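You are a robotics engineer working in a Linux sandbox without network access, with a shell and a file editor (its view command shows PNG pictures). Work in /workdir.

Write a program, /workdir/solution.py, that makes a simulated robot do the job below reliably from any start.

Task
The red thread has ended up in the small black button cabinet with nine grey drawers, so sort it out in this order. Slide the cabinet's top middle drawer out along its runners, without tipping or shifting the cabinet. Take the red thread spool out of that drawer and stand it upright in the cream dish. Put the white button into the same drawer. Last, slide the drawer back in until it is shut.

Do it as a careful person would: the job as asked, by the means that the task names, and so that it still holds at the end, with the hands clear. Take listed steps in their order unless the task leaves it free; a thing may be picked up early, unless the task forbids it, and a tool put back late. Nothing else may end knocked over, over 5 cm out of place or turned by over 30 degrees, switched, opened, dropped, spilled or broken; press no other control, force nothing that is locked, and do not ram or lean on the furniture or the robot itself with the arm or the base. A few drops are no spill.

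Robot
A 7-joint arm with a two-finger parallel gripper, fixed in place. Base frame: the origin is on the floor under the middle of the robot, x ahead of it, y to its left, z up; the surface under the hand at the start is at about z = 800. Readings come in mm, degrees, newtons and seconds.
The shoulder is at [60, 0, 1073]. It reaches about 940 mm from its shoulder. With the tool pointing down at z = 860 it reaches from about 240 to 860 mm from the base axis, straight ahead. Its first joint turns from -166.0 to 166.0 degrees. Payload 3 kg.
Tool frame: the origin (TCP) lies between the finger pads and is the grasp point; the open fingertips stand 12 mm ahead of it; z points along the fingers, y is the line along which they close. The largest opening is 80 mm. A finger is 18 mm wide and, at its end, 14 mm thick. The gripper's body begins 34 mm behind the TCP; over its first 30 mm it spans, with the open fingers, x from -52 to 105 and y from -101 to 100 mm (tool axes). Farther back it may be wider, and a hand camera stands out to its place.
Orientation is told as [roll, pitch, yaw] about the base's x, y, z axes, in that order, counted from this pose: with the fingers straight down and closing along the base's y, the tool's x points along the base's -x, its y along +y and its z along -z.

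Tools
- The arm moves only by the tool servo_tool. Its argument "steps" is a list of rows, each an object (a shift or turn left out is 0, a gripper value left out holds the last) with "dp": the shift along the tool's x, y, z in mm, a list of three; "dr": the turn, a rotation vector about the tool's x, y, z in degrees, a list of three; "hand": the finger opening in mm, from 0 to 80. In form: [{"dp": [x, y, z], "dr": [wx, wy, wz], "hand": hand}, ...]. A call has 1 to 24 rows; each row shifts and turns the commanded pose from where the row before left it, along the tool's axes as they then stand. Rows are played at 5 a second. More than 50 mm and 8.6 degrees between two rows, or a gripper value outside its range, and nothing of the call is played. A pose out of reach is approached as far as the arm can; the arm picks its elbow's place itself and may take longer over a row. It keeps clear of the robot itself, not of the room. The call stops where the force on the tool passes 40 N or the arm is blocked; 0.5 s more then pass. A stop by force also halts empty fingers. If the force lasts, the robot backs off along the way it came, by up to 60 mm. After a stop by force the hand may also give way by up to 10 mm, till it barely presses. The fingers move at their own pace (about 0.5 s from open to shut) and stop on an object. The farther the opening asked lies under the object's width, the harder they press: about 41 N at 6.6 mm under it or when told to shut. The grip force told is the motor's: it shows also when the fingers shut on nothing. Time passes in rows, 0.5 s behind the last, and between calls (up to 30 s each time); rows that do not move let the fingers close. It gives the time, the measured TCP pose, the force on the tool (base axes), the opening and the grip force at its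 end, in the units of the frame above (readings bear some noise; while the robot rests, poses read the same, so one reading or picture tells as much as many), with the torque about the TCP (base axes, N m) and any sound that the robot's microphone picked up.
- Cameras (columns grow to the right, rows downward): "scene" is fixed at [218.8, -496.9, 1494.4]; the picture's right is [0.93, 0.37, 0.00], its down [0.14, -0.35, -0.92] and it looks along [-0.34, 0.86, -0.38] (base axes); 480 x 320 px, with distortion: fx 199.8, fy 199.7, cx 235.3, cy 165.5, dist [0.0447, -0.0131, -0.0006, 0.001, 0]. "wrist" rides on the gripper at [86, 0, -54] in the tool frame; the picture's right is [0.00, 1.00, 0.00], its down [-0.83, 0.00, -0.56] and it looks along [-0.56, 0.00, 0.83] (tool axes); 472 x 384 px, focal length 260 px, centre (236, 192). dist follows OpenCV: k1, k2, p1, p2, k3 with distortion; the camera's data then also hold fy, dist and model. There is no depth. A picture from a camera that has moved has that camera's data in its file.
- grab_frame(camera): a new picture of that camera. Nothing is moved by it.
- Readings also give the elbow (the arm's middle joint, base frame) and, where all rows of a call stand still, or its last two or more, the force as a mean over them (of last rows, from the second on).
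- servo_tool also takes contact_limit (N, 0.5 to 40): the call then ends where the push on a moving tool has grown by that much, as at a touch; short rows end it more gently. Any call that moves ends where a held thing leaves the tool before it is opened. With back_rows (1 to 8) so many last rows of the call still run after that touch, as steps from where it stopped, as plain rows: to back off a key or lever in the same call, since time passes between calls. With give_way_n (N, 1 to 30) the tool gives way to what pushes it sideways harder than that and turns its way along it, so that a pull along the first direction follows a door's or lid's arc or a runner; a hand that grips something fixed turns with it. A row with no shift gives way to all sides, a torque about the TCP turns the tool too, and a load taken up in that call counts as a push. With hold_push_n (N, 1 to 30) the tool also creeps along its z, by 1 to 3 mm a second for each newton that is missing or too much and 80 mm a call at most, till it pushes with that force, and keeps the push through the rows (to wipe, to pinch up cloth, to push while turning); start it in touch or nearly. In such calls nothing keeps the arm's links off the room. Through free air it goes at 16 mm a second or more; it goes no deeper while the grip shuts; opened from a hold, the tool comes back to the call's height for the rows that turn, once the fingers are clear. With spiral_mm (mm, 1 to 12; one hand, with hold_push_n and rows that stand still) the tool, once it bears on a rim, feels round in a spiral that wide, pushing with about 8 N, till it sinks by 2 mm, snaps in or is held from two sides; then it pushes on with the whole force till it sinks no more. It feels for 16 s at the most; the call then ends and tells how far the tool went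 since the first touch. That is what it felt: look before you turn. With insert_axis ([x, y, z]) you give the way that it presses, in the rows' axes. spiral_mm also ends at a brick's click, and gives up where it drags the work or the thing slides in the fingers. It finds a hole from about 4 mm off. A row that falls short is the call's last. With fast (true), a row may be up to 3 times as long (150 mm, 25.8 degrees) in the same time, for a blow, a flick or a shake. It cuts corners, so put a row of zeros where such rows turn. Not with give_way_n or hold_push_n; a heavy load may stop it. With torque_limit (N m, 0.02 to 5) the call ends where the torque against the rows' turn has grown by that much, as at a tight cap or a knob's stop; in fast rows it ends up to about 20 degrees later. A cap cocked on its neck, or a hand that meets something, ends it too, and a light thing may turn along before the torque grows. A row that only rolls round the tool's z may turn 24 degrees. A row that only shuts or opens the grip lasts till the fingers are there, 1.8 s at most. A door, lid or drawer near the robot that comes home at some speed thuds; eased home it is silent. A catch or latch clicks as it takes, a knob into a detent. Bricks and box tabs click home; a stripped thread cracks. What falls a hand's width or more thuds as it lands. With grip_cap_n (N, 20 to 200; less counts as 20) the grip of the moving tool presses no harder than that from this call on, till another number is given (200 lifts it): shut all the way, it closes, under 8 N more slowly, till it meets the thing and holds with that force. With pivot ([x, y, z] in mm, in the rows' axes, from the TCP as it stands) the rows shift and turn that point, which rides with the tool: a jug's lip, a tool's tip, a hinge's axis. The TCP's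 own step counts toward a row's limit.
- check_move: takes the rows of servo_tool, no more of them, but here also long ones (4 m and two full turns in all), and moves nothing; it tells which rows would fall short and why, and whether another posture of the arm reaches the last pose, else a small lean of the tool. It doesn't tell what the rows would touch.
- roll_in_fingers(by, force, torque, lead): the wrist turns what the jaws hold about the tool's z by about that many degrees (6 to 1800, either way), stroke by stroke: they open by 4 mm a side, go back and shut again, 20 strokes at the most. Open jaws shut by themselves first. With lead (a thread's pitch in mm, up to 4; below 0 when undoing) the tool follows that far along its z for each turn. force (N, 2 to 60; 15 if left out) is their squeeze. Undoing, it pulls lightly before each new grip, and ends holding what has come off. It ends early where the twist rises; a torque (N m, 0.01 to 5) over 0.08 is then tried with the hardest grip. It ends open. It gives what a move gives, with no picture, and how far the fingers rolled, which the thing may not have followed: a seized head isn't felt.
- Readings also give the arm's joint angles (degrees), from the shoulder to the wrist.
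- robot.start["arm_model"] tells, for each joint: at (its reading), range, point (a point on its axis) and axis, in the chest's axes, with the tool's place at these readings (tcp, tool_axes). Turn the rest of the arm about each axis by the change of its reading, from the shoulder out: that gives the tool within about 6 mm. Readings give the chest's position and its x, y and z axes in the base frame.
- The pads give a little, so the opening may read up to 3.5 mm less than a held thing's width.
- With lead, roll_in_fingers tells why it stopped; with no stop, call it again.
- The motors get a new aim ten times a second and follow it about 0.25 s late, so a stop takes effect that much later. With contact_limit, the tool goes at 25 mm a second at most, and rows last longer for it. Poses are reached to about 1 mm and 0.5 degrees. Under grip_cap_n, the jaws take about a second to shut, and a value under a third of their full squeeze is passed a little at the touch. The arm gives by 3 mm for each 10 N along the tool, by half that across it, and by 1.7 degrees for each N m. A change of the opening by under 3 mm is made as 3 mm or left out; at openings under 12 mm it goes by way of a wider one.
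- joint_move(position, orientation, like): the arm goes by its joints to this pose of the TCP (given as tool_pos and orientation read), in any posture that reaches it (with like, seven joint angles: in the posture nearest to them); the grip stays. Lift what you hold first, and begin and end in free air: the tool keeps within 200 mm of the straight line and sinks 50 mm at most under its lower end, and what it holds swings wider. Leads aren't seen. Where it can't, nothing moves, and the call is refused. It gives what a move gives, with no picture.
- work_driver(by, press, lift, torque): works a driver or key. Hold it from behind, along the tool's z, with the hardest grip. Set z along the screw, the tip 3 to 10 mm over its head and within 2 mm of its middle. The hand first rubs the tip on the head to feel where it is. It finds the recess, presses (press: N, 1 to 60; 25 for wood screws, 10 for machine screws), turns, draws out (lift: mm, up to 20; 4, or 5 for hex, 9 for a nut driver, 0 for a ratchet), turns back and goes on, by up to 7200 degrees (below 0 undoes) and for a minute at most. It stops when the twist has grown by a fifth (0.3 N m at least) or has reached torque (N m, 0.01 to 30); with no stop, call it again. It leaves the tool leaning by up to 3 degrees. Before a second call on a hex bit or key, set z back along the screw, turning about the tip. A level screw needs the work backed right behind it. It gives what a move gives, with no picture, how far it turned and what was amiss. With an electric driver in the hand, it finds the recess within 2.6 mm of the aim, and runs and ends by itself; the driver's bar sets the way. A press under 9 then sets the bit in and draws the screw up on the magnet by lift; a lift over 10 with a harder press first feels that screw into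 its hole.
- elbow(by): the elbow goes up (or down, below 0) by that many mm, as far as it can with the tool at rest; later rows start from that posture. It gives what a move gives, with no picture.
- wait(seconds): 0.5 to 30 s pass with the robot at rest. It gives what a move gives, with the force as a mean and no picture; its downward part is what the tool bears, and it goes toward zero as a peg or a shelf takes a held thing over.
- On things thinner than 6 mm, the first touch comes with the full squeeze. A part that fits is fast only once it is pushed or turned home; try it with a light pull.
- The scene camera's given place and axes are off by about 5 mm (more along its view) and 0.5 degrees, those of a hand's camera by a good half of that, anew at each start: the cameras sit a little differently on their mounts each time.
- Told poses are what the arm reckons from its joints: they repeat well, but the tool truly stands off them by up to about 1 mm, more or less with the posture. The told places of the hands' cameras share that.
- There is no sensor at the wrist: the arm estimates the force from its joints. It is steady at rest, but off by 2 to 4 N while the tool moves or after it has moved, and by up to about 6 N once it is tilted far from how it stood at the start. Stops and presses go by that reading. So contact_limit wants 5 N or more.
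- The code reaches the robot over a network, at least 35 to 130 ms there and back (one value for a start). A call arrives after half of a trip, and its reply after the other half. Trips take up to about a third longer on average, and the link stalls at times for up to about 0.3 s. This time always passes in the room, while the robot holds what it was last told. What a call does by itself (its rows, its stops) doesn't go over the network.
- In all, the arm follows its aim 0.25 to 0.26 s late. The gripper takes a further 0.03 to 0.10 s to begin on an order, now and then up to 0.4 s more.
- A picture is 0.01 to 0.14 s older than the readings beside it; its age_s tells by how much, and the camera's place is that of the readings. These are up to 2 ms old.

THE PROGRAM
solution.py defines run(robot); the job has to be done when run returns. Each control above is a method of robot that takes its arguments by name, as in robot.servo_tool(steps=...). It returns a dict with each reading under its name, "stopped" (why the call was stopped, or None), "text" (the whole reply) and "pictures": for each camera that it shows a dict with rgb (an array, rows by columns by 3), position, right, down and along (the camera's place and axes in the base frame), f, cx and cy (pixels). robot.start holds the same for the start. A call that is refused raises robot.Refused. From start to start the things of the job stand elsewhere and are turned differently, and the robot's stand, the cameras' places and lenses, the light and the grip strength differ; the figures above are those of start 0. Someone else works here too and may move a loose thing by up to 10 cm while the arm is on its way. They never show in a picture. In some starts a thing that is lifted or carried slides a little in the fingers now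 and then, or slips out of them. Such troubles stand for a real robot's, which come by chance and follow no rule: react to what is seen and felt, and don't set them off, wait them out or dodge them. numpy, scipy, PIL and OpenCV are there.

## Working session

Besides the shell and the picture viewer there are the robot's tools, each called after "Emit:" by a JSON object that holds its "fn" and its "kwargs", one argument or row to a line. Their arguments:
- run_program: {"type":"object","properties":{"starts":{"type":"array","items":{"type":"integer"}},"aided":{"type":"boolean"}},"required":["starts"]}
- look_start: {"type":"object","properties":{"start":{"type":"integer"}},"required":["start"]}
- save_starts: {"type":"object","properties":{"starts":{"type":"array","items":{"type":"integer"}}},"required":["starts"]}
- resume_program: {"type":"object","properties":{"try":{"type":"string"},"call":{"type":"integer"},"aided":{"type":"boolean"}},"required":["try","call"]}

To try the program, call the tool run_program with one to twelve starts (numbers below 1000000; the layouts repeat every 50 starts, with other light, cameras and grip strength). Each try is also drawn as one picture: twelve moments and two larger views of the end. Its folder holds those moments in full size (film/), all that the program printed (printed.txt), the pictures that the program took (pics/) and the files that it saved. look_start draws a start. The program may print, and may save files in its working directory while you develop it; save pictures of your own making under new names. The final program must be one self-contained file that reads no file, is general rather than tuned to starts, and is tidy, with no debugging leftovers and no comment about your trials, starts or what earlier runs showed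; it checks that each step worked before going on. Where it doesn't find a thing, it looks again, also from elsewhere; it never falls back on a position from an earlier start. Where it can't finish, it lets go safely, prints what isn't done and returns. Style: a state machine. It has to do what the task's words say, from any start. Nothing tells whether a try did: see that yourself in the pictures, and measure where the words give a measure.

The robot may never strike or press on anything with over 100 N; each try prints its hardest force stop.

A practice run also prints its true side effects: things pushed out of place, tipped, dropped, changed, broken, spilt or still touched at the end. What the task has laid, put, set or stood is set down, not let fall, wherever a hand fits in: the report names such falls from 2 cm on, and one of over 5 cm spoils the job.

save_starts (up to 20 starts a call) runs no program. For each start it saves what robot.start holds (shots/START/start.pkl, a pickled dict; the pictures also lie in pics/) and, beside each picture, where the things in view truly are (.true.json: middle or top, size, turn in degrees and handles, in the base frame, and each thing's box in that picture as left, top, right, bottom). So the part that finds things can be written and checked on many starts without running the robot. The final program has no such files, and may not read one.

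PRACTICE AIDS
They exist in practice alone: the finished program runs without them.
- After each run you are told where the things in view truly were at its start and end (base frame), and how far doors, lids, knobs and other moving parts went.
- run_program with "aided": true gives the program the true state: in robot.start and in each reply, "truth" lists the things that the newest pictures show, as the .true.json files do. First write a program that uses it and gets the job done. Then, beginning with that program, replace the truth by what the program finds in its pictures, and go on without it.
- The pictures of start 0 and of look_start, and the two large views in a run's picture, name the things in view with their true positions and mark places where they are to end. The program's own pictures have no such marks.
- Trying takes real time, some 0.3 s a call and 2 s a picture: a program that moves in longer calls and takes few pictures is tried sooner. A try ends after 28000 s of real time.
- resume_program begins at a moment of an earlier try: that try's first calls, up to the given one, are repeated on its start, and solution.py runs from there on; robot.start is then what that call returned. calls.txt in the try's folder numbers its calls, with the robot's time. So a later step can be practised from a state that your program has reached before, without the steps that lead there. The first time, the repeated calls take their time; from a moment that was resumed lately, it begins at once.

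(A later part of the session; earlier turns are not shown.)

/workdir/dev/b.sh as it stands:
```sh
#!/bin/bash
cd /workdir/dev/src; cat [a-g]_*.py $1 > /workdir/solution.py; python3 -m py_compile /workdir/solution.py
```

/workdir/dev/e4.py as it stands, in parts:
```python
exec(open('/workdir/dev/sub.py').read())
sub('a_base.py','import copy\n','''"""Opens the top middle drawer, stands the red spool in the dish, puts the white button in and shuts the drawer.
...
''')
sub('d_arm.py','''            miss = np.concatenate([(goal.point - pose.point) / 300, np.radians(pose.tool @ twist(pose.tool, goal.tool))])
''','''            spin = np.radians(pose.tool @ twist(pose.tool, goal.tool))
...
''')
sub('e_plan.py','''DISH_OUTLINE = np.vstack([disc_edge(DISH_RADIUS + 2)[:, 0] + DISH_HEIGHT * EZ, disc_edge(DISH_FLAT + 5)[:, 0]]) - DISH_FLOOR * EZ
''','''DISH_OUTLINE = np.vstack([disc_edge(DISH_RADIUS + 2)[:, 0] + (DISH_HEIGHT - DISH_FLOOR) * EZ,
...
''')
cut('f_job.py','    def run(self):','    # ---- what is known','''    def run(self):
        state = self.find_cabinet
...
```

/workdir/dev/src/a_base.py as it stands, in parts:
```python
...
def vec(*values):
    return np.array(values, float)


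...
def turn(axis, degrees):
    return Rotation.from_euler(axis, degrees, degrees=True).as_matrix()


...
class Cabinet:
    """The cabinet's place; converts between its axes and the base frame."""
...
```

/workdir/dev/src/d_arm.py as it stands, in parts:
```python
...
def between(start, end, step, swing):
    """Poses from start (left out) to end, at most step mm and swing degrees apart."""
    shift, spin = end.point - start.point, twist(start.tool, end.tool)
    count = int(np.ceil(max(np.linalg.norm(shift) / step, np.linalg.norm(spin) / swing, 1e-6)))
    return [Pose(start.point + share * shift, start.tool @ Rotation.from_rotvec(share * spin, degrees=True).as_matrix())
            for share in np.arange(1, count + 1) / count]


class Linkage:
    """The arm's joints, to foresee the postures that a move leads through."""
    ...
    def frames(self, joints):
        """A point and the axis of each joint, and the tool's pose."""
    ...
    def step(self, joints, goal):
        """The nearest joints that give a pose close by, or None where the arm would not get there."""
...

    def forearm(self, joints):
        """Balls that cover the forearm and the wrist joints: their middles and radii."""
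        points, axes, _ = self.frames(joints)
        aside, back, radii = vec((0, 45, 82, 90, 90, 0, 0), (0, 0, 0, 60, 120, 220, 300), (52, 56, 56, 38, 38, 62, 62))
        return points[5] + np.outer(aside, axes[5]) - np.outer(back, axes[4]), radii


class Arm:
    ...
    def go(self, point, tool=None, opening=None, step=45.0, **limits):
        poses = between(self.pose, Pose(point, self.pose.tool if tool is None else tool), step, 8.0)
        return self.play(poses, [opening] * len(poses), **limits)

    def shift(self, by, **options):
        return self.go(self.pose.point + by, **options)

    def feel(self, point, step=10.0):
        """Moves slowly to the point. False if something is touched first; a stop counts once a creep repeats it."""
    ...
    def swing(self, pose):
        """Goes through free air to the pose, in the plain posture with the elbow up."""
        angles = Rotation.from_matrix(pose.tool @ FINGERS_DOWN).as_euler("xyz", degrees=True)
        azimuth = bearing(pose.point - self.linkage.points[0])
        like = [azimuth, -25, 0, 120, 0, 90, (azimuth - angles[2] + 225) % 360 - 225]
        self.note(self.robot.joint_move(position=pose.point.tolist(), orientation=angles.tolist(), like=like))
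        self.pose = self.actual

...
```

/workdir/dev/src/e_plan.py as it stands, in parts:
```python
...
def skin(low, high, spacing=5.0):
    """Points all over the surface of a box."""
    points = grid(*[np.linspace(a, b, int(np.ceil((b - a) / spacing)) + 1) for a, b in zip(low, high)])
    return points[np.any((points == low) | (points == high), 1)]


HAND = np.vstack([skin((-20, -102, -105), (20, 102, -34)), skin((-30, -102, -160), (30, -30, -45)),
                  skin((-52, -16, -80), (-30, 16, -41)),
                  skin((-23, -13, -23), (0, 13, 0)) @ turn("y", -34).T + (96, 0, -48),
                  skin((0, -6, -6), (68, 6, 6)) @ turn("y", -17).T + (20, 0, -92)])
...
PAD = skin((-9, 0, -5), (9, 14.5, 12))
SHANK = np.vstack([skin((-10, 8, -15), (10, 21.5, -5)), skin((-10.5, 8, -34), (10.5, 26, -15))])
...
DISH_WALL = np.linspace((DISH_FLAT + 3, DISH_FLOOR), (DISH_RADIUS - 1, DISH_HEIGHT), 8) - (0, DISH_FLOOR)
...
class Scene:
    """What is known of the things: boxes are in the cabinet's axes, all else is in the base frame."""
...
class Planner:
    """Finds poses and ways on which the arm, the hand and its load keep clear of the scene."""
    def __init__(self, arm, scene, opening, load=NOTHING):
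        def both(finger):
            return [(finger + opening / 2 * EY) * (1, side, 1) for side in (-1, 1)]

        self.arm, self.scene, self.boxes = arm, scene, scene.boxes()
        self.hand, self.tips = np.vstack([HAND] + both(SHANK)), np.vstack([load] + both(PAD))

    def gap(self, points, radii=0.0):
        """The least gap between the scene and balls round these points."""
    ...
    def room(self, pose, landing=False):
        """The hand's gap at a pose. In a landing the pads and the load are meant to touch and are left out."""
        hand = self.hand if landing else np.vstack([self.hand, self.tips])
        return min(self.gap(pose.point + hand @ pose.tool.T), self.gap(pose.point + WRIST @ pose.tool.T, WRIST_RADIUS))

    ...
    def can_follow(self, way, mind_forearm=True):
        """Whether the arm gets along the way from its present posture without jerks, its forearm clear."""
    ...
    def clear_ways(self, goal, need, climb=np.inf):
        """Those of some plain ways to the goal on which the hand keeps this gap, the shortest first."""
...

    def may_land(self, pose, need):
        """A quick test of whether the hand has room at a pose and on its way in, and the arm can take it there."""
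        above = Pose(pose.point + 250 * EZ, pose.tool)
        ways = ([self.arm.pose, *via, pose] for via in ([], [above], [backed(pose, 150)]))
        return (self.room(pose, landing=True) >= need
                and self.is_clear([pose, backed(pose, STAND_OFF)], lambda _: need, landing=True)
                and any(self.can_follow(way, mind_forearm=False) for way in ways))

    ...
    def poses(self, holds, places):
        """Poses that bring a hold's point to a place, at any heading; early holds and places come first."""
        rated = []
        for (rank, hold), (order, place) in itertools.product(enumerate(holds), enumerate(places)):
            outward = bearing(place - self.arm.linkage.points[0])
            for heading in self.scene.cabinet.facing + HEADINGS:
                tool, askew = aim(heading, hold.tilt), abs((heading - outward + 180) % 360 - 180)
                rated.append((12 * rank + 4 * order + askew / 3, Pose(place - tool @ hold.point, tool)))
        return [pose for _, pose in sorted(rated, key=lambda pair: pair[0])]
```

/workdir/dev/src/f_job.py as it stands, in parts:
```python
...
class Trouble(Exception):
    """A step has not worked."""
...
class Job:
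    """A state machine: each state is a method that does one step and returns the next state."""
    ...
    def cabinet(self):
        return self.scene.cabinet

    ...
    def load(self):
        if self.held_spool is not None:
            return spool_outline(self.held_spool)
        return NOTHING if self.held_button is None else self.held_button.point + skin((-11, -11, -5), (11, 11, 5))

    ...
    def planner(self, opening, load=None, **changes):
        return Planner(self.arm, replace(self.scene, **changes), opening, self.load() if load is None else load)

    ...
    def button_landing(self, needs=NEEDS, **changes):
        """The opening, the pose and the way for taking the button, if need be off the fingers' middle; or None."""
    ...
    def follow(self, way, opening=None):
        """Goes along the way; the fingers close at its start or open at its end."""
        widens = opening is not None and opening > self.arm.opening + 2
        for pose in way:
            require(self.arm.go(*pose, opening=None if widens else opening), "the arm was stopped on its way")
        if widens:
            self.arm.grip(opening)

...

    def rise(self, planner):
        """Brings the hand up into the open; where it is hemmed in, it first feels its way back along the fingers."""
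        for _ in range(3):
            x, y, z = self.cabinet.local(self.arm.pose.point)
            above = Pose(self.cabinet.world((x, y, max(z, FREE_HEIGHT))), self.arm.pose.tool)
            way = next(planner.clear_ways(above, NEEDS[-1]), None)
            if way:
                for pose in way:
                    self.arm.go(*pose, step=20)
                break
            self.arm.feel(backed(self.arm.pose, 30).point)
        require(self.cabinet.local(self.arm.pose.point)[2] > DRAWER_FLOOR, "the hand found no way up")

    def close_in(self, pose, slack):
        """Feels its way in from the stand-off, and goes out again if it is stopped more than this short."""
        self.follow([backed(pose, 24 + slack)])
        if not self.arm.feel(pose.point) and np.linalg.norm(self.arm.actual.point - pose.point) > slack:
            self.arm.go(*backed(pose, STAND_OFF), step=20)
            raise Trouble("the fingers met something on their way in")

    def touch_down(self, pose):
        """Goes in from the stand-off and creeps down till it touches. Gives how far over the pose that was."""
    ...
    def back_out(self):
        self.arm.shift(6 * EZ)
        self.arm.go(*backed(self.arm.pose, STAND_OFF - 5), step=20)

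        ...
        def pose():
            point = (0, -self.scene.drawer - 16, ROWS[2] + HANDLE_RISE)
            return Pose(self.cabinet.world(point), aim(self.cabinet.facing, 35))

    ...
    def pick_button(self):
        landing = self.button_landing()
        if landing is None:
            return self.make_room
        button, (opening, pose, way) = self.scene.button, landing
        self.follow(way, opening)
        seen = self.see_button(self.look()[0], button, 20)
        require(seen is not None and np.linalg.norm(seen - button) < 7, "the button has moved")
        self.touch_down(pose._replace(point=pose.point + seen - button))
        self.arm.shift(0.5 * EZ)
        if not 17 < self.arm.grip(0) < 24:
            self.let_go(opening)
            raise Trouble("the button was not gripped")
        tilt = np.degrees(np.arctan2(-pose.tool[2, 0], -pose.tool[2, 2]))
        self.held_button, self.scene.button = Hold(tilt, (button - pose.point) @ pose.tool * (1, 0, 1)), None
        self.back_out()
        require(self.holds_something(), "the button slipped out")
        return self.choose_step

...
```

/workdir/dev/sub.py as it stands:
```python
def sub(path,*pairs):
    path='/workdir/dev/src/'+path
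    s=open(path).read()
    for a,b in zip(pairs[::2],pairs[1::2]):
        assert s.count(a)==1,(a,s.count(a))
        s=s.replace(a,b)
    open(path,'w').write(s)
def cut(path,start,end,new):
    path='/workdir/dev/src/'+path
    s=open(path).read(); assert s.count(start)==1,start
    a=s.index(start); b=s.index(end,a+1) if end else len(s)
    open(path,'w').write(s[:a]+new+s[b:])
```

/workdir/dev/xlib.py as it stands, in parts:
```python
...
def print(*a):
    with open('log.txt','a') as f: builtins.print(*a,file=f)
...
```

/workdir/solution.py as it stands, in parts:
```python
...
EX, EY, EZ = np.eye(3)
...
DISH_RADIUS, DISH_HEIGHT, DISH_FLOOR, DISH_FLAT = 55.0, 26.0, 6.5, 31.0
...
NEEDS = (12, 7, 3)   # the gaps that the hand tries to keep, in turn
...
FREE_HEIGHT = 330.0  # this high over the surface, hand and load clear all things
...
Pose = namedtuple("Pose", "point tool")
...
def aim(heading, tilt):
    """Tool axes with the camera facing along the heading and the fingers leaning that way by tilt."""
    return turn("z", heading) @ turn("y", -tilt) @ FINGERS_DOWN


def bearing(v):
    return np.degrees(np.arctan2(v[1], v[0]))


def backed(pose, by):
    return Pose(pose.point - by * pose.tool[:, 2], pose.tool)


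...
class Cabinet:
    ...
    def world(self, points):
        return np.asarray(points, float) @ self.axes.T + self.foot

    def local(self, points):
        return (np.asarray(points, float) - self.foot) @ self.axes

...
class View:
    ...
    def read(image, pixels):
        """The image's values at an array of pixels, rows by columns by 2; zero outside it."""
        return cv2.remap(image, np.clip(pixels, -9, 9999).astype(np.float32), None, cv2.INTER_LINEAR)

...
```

```bash
cd /workdir; python3 - <<'E'
import pickle,glob,numpy as np,re
f=open('runs/032_start155/rec.pkl','rb'); R=[]
while True:
    try: R.append(pickle.load(f))
    except EOFError: break
print(R[0]['arm_model']['range'])
print([l for l in R[3]['text'].split('\n') if 'reach' in l])
Q=[]
for g in glob.glob('runs/0[12]*/log.txt'):
    for l in open(g):
        m=re.search(r' q \[([^\]]*)\]',l)
        if m: Q.append((eval(m.group(1)),g[5:-8],'reach' in l))
q=np.array([a for a,_,_ in Q]); print(len(q),np.percentile(q[:,5],[0,.1,1,2,5]))
from collections import Counter
print(Counter(g for a,g,r in Q if a[5]<-10))
print([(a,g) for a,g,r in Q if r][:8])
import sys; sys.path.insert(0,'dev'); import final_1 as S
L=S.Linkage(R[0]); 
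class A: pass
arm=A(); arm.linkage=L
sc=S.Scene(S.Cabinet(231,696,800,0.3),110.5,S.vec(287,609,806.5))
P=S.Planner(arm,sc,40)
for q0 in ([-68.0,-24.2,118.6,118.2,-120.6,-32.4,119.7],[-61,-26,113,119,-116,-32,119]):
    q0=np.array(q0,float); q1=np.array([56,1,16,104,-3,82,-17.])
    print([round(float(P.room(L.frames(q0+s*(q1-q0))[2]))) for s in np.linspace(0,1,16)])
E
```

```text
[[-164.0, 164.0], [-99.0, 99.0], [-164.0, 164.0], [6.0, 174.0], [-164.0, 164.0], [-33.0, 179.0], [-209.0, 119.0]]
['out of reach, approached as far as the arm can: row 2 (row 2: joint 6, 7 at its end (1 is at the shoulder); short by 18.0 mm and 4.0 degrees)']
5116 [-33.    -31.655 -22.    -19.     -9.   ]
Counter({'028_start161': 19, '014_start11': 18, '024_start38': 17, '014_start17': 14, '020_start26': 14, '025_start152': 12, '014_start20': 9, '025_start146': 8, '023_start44': 8, '025_start134': 8, '025_start149': 8, '020_start21': 7, '028_start155': 7, '013_start4': 6, '025_start136': 6, '023_start42': 6, '025_start150': 6, '013_start27': 6, '014_start18': 5, '021_start36': 5, '020_start28': 5, '022_start39': 5, '022_start41': 4, '020_start24': 4, '013_start9': 4, '020_start29': 4, '014_start16': 4, '014_start19': 3, '013_start1': 3, '022_start38': 2, '011_start4': 2})
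[((48, -8, 21, 114, 0, 81, -21), '014_start18'), ((39, -10, 30, 115, 2, 81, -22), '014_start18'), ((-57, 13, 132, 114, -11, 82, -10), '014_start18'), ((-57, 12, 132, 114, -11, 82, -10), '014_start18'), ((28, -11, 41, 115, 4, 81, -23), '014_start18'), ((45, -8, 24, 114, 0, 81, -22), '014_start14'), ((37, -9, 32, 114, 2, 81, -23), '014_start14'), ((36, -8, 33, 113, 1, 81, -23), '014_start14')]
[32, 0, 18, 66, 98, 134, 168, 196, 214, 213, 204, 190, 175, 150, 132, 124]
[25, 1, 29, 75, 103, 140, 173, 200, 219, 219, 208, 193, 175, 150, 132, 124]
```

```bash
cd /workdir; cat > dev/e8.py <<'E'
exec(open('/workdir/dev/sub.py').read())
cut('f_job.py','    def rise(self, planner):','    def close_in(','''    def rise(self, planner):
        """Brings the hand up into the open: it leans if the wrist needs that, and feels its way back if hemmed in."""
        tool = self.arm.pose.tool
        for _ in range(5):
            x, y, z = self.cabinet.local(self.arm.pose.point)
            above = Pose(self.cabinet.world((x, y, max(z, FREE_HEIGHT + 40))), tool)
            way = next((way for need in NEEDS for way in planner.clear_ways(above, need)), None)
            if way is None:
                self.arm.feel(backed(self.arm.pose, 30).point)
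            elif all(self.arm.go(*pose, step=20) for pose in way):
                return
            else:
                tool = aim(self.arm.linkage.outward(above.point), 55)
        raise Trouble("the hand found no way up")

''')
sub('d_arm.py','''    def forearm(self, joints):''','''    def outward(self, point):
        """The bearing of a point from the shoulder."""
        return bearing(point - self.points[0])

    def forearm(self, joints):''',
'azimuth = bearing(pose.point - self.linkage.points[0])','azimuth = self.linkage.outward(pose.point)')
sub('e_plan.py','outward = bearing(place - self.arm.linkage.points[0])','outward = self.arm.linkage.outward(place)',
'''        self.hand, self.tips = np.vstack([HAND] + both(SHANK)), np.vstack([load] + both(PAD))
''','''        self.hand, self.tips = np.vstack([HAND] + both(SHANK)), np.vstack([load] + both(PAD))
        self.jaws = skin(np.vstack(both(PAD)).min(0), np.vstack(both(PAD)).max(0))
''',
'''    def may_land(self, pose, need):''','''    def straddles_dish(self, pose):
        """Whether the pads, reaching for a thing beside the dish, would meet its wall as they land or close."""
        if self.scene.dish is None:
            return False
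        x, y, z = (pose.point + self.jaws @ pose.tool.T - self.scene.dish).T
        out, wall = np.hypot(x, y), np.interp(z, DISH_WALL[:, 1], DISH_WALL[:, 0])
        return out.max() > DISH_RADIUS + 3 and np.min(out - wall) < 7

    def may_land(self, pose, need):''',
'''        return (self.room(pose, landing=True) >= need
''','''        return (self.room(pose, landing=True) >= need and not self.straddles_dish(pose)
''')
sub('f_job.py','''        self.touch_down(pose._replace(point=pose.point + seen - button))
        self.arm.shift(0.5 * EZ)
''','''        if self.touch_down(pose._replace(point=pose.point + seen - button)) > 5:
            self.back_out()
            raise Trouble("the fingers did not get down to the button")
        self.arm.shift(0.5 * EZ)
''')
E
python3 dev/e8.py; dev/b.sh; cp solution.py dev/cur.py
cat > dev/t40.py <<'E'
import pickle,glob,numpy as np,re,sys
sys.path.insert(0,'/workdir/dev'); import cur as S
def recs(d):
    f=open(d+'/rec.pkl','rb'); R=[]
    while True:
        try: R.append(pickle.load(f))
        except EOFError: return R
ok=[0,0,0]; 
for d in sorted(glob.glob('runs/02[0-8]*'))+['runs/032_start155']:
    try: R=recs(d)
    except Exception: continue
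    if not R[0].get('arm_model'): continue
    L=S.Linkage(R[0]); L.range=np.array(R[0]['arm_model']['range'],float)
    for r in R:
        q=np.array(r['joint angles'])
        if q[5]<-8 and 855<r['tool_pos'][2]<990:
            start=L.frames(q)[2]; top=np.array([*start.point[:2],1170.]); res=[]
            for tool in (start.tool,S.aim(L.outward(top),45),S.aim(L.outward(top),55),S.aim(L.outward(top),70)):
                j=q; 
                for p in S.between(start,S.Pose(top,tool),10,2):
                    j=L.step(j,p)
                    if j is None: break
                res.append(None if j is None else int(j[5]))
            print(d[5:],r['call'],q.round().astype(int).tolist(),res)
E
python3 dev/t40.py > dev/t40.txt; wc -l dev/t40.txt; grep -c "\[None" dev/t40.txt; grep "\[None" dev/t40.txt | awk '{print $(NF-2),$(NF-1),$NF}' | sed 's/-\?[0-9]\+/ok/g' | sort | uniq -c; grep "032_" dev/t40.txt
```

```text
79 dev/t40.txt
26
      6 None, None, None]
      2 None, None, ok]
     15 None, ok, ok]
      3 ok, ok, ok]
032_start155 0 [-95, -28, 152, 126, -68, -18, 66] [None, None, None, -31]
032_start155 1 [-95, -28, 152, 126, -68, -18, 66] [None, None, None, -31]
032_start155 2 [-70, -19, 124, 127, -103, -22, 101] [None, None, None, None]
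032_start155 3 [-61, -26, 113, 119, -116, -32, 119] [None, None, None, None]
032_start155 4 [-61, -26, 113, 119, -116, -32, 119] [None, None, None, None]
```

```bash
cd /workdir; cat > dev/e9.py <<'E'
exec(open('/workdir/dev/sub.py').read())
cut('f_job.py','    def rise(self, planner):','    def close_in(','''    def rise(self, planner):
        """Brings the hand up into the open, sparing the wrist; where it is hemmed in, it first feels its way back."""
        for _ in range(5):
            x, y, z = self.cabinet.local(self.arm.pose.point)
            above = self.cabinet.world((x, min(y, -200), max(z, FREE_HEIGHT + 40)))
            goals = [Pose(above, self.arm.linkage.stiff_tool(self.arm.joints, above)), Pose(above, self.arm.pose.tool)]
            way = next((way for need in NEEDS for goal in goals for way in planner.clear_ways(goal, need)), None)
            if way is None:
                self.arm.feel(backed(self.arm.pose, 30).point)
            elif all(self.arm.go(*pose, step=20) for pose in way):
                return
        raise Trouble("the hand found no way up")

''')
sub('d_arm.py','''    def outward(self, point):''','''    def stiff_tool(self, joints, point):
        """The tool's axes once shoulder and elbow alone have brought it to the point."""
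        for _ in range(20):
            points, axes, pose = self.frames(joints)
            rates = np.cross(axes, pose.point - points) * (np.arange(7) < 4)[:, None]
            joints = joints + np.degrees(np.linalg.lstsq(rates.T, (point - pose.point) / 3)[0])
        return pose.tool

    def outward(self, point):''')
E
python3 dev/e9.py; dev/b.sh; cp solution.py dev/cur.py
python3 - <<'E'
s=open('/workdir/dev/t40.py').read()
s=s.replace("top=np.array([*start.point[:2],1170.])","top=np.array([start.point[0],start.point[1]-50,1170.])")
s=s.replace("(start.tool,S.aim(L.outward(top),45),S.aim(L.outward(top),55),S.aim(L.outward(top),70))","(start.tool,L.stiff_tool(q,top))")
s=s.replace("res)\n","res,(L.stiff_tool(q,top)[:,2]).round(2).tolist())\n")
open('/workdir/dev/t40.py','w').write(s)
E
python3 dev/t40.py > dev/t40.txt; wc -l dev/t40.txt; grep -c "None\]" dev/t40.txt;  grep "None\]" dev/t40.txt | head; grep "032_" dev/t40.txt; python3 -c "import numpy; print(numpy.__version__)"
```

```text
79 dev/t40.txt
21
020_start24 41 [55, 4, 12, 161, -5, -10, 1] [None, None] [0.45, 0.77, -0.44]
020_start24 42 [55, 4, 12, 161, -5, -10, 1] [None, None] [0.45, 0.77, -0.44]
020_start24 47 [56, 5, 11, 160, -3, -10, 0] [None, None] [0.44, 0.78, -0.45]
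022_start38 38 [6, 26, 58, 141, 32, -10, -63] [30, None] [0.72, 0.54, -0.44]
022_start38 39 [6, 26, 58, 141, 32, -10, -63] [30, None] [0.72, 0.54, -0.44]
022_start41 57 [63, 18, 13, 159, 8, -33, -8] [31, None] [0.36, 0.89, -0.28]
022_start41 58 [63, 18, 13, 159, 8, -33, -8] [31, None] [0.36, 0.89, -0.27]
022_start41 59 [61, 6, 15, 166, 5, -28, -4] [34, None] [0.37, 0.88, -0.28]
022_start41 60 [61, 6, 15, 166, 5, -28, -4] [34, None] [0.37, 0.88, -0.28]
023_start44 17 [38, 9, 40, 156, 49, -11, -44] [52, None] [0.61, 0.69, -0.39]
032_start155 0 [-95, -28, 152, 126, -68, -18, 66] [None, -15] [0.2, 0.86, -0.48]
032_start155 1 [-95, -28, 152, 126, -68, -18, 66] [None, -15] [0.2, 0.86, -0.48]
032_start155 2 [-70, -19, 124, 127, -103, -22, 101] [None, -24] [0.01, 0.89, -0.46]
032_start155 3 [-61, -26, 113, 119, -116, -32, 119] [None, None] [-0.12, 0.87, -0.48]
032_start155 4 [-61, -26, 113, 119, -116, -32, 119] [None, None] [-0.12, 0.87, -0.48]
2.3.5
```

```bash
cd /workdir; cat > dev/e10.py <<'E'
exec(open('/workdir/dev/sub.py').read())
cut('f_job.py','    def rise(self, planner):','    def close_in(','''    def rise(self, planner):
        """Brings the hand up into the open; where it is hemmed in, it first feels its way back along the fingers."""
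        for attempt in range(6):
            ways = planner.ways_up()
            if not ways:
                self.arm.feel(backed(self.arm.pose, 30).point)
            elif all(self.arm.go(*pose, step=20) for pose in ways[attempt % len(ways)]):
                return
        raise Trouble("the hand found no way up")

''')
sub('e_plan.py','''    def straddles_dish(self, pose):''','''    def ways_up(self):
        """Clear ways into the open, with the tool unturned or the wrist stiff; first those that the arm can follow."""
        start, cabinet, ways = self.arm.pose, self.scene.cabinet, []
        x, y, z = cabinet.local(start.point)
        for out in (0, 70):
            above = cabinet.world((x, y - out, max(z, FREE_HEIGHT + 40)))
            for tool in (start.tool, self.arm.linkage.stiff_tool(self.arm.joints, above)):
                ways += itertools.islice(self.clear_ways(Pose(above, tool), NEEDS[1]), 1)
        return sorted(ways, key=lambda way: not self.can_follow([start, *way]))

    def straddles_dish(self, pose):''')
sub('d_arm.py','''    def outward(self, point):
        """The bearing of a point from the shoulder."""
        return bearing(point - self.points[0])

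''','','azimuth = self.linkage.outward(pose.point)','azimuth = bearing(pose.point - self.linkage.points[0])',
'np.linalg.lstsq(rates.T, (point - pose.point) / 3)[0]','np.linalg.pinv(rates.T) @ (point - pose.point) / 3')
sub('e_plan.py','outward = self.arm.linkage.outward(place)','outward = bearing(place - self.arm.linkage.points[0])')
E
python3 dev/e10.py; dev/b.sh; cp solution.py dev/cur.py; dev/b.sh "hooks.py res.py"
```

```text
(no output)
```

Emit:
{"fn": "resume_program", "kwargs": {
  "try": "027_start155",
  "call": 61,
  "aided": true
}}

```text
start 155: the program ran to its end; ended at 163 s after 45 calls; force stops 0; side effects: none; picture: runs/033_start155/film.png
truly, at the start (base frame, mm): top centre drawer of the button cabinet middle [230.0, 768.0, 987.0], slid to 0.0 (shut 0.0, open 115.0); button dish top [287.0, 609.0, 806.0], turned -166.0 degrees; button middle [243.0, 450.0, 802.0], turned 129.0 degrees; top left drawer of the button cabinet middle [131.0, 768.0, 987.0], slid to 0.0 (shut 0.0, open 115.0); top right drawer of the button cabinet middle [329.0, 768.0, 987.0], slid to 0.0 (shut 0.0, open 115.0)
truly, at the end (base frame, mm): top centre drawer of the button cabinet middle [232.0, 769.0, 987.0], slid to 0.1 (shut 0.0, open 115.0); thread spool middle [286.0, 599.0, 828.0], turned -88.0 degrees; button dish top [287.0, 609.0, 806.0], turned -166.0 degrees; top right drawer of the button cabinet middle [330.0, 770.0, 987.0], slid to 0.0 (shut 0.0, open 115.0); top left drawer of the button cabinet middle [133.0, 768.0, 987.0], slid to 0.0 (shut 0.0, open 115.0); button middle [231.0, 801.0, 968.0], turned -89.0 degrees; middle centre drawer of the button cabinet middle [232.0, 769.0, 908.0], slid to 0.0 (shut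 0.0, open 115.0); button dish middle [287.0, 609.0, 813.0], turned -166.0 degrees; button cabinet middle [232.0, 776.0, 920.0], turned -89.0 degrees; middle right drawer of the button cabinet middle [330.0, 771.0, 908.0], slid to 0.0 (shut 0.0, open 115.0); middle left drawer of the button cabinet middle [133.0, 768.0, 908.0], slid to 0.0 (shut 0.0, open 115.0); button middle [450.0, 470.0, 802.0], turned -90.0 degrees; bottom centre drawer of the button cabinet middle [232.0, 769.0, 830.0], slid to 0.0 (shut 0.0, open 115.0); bottom right drawer of the button cabinet middle [330.0, 771.0, 830.0], slid to 0.0 (shut 0.0, open 115.0); bottom left drawer of the button cabinet middle [133.0, 768.0, 830.0], slid to 0.0 (shut 0.0, open 115.0)
truly, parts that move: top centre drawer of the button cabinet slides from 0 (shut) to 115 (open) mm: 0 at the start, 0 to 110.4 on the way, 0.1 at the end; top left drawer of the button cabinet slides from 0 (shut) to 115 (open) mm: 0 at the start, 0 to 0 on the way, 0 at the end; top right drawer of the button cabinet slides from 0 (shut) to 115 (open) mm: 0 at the start, 0 to 0 on the way, 0 at the end; middle right drawer of the button cabinet slides from 0 (shut) to 115 (open) mm: 0 at the start, 0 to 0 on the way, 0 at the end; bottom centre drawer of the button cabinet slides from 0 (shut) to 115 (open) mm: 0 at the start, 0 to 0 on the way, 0 at the end; bottom right drawer of the button cabinet slides from 0 (shut) to 115 (open) mm: 0 at the start, 0 to 0 on the way, 0 at the end; top left chest drawer slides from 0 (shut) to 343 (open) mm: 0 at the start, 0 to 0 on the way, 0 at the end; bottom left drawer of the button cabinet slides from 0 (shut) to 115 (open) mm: 0 at the start, 0 to 0 on the way, 0 at the end
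Done: the spool stands in the dish, the white button is in the drawer, and the drawer is shut.
```

```bash
cd /workdir; head -8 runs/033_start155/log.txt | cut -c1-150
cat > dev/t41.py <<'E'
import pickle,glob,numpy as np,re,sys,time
sys.path.insert(0,'/workdir/dev'); import cur as S
def recs(d):
    f=open(d+'/rec.pkl','rb'); R=[]
    while True:
        try: R.append(pickle.load(f))
        except EOFError: return R
R=recs('runs/028_start161')
class A: pass
arm=A(); arm.linkage=S.Linkage(R[0]); r=R[5]
arm.joints=np.array(r['joint angles']); arm.pose=S.Pose(np.array(r['tool_pos']),S.turn('xyz',r['orientation'])@S.FINGERS_DOWN); arm.opening=80
job=S.Job.__new__(S.Job); job.arm=arm; job.held_spool=job.held_button=None
cab=S.Cabinet(280,595,800,0); dish=S.vec(200,472,806.5)
for ang in range(0,181,20):
    row=[]
    for d in (66,72,80,95):
        b=dish+d*S.vec(np.cos(np.radians(ang)),np.sin(np.radians(ang)),0); b[2]=802
        job.scene=S.Scene(cab,0,dish,b,None,baskets=[((185,-172,-22),(372,177,135))])
        t=time.time(); l=job.button_landing()
        if l is None: row.append(f'{"None":>22}')
        else:
            o,p,w=l; row.append(f"o{o} h{S.bearing(p.tool[:,1])-90:5.0f} t{np.degrees(np.arctan2(-p.tool[2,0],-p.tool[2,2])):4.0f} {time.time()-t:4.1f}s")
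    print(ang,*row,sep=' | ')
job.scene=S.Scene(cab,0,dish,S.vec(150,535,802),None); l=job.button_landing(); print(l and (l[0],l[1].point,S.bearing(l[1].tool[:,1])-90,l[1].tool[:,2]))
E
python3 dev/t41.py
```

```text
  #1 picture d=110.4 spool[286, 599, 828]t0 dish[287, 609, 813] cab[231, 776, 920]y-90.0t0
STATE survey
  #2 servo 93.2 [273.6, 504.9, 880.8] [0, -35, 71] F [1.2, 2.7, 0.3] op 39.7 q [-82, -26, 136, 139, -57, -26, 53] 
  #3 servo 97.0 [273.7, 494.5, 1170.3] [28, -58, 44] F [-0.9, -0.4, -0.9] op 39.7 q [-83, 20, 142, 150, -33, -15, 30] 
  #4 joint 102.8 [231.7, 510.6, 1150.2] [0, 8, 90] F [0.9, 0.9, -1.2] op 39.7 q [43, 1, 29, 104, -3, 83, -17] 
  #5 servo 103.7 [231.8, 511.4, 1150.4] [0, 8, 90] F [0.3, 0.1, -0.6] op 39.7 q [43, 1, 29, 104, -3, 82, -17] 
  #6 servo 104.7 [231.9, 511.4, 1150.3] [0, 8, 90] F [0.3, 0.2, -0.6] op 79.7 q [43, 1, 29, 104, -3, 82, -17] 
  #7 picture d=110.4 spool[286, 599, 828]t0 button[243, 450, 802] button[231, 690, 968] dish[287, 609, 813] cab[231, 776, 920]y-90.0t0 button[450, 470
0 | o60 h -180 t  20  1.1s | o60 h    0 t  -0  1.1s | o34 h -210 t  28  0.4s | o34 h  -45 t -30  0.3s
20 |                   None |                   None | o80 h   50 t  -0  2.6s | o34 h   65 t  15  0.3s
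40 |                   None | o80 h   75 t  15  2.5s | o80 h   70 t  15  2.5s | o34 h   80 t  15  0.4s
60 | o60 h   75 t  15  1.4s | o34 h   80 t  15  0.5s | o34 h   80 t  20  0.5s |                   None
80 | o34 h   80 t  20  0.5s | o34 h   80 t  20  0.5s | o34 h   85 t  24  0.5s |                   None
100 | o34 h -260 t  20  0.5s | o34 h   85 t  20  0.5s | o34 h   90 t  24  0.5s | o80 h   85 t  31  3.6s
120 | o60 h -260 t  15  1.6s | o34 h -260 t  15  0.5s | o60 h -265 t  20  1.7s | o60 h   80 t  28  1.7s
140 |                   None | o80 h -255 t  15  2.7s | o80 h -250 t  15  2.6s | o34 h -265 t  15  0.3s
160 |                   None | o60 h -180 t -30  1.6s | o34 h -165 t -30  0.9s | o34 h   15 t  -0  0.1s
180 | o34 h -180 t -30  0.6s | o34 h -180 t -30  0.4s | o34 h   15 t  -0  0.1s | o34 h   30 t  -0  0.1s
(60, array([136.57016362, 536.30037064, 813.6313598 ]), np.float64(-260.0), array([-0.04494346,  0.254887  , -0.96592583]))
```

```bash
cd /workdir; dev/b.sh hooks.py
```

```text
(no output)
```

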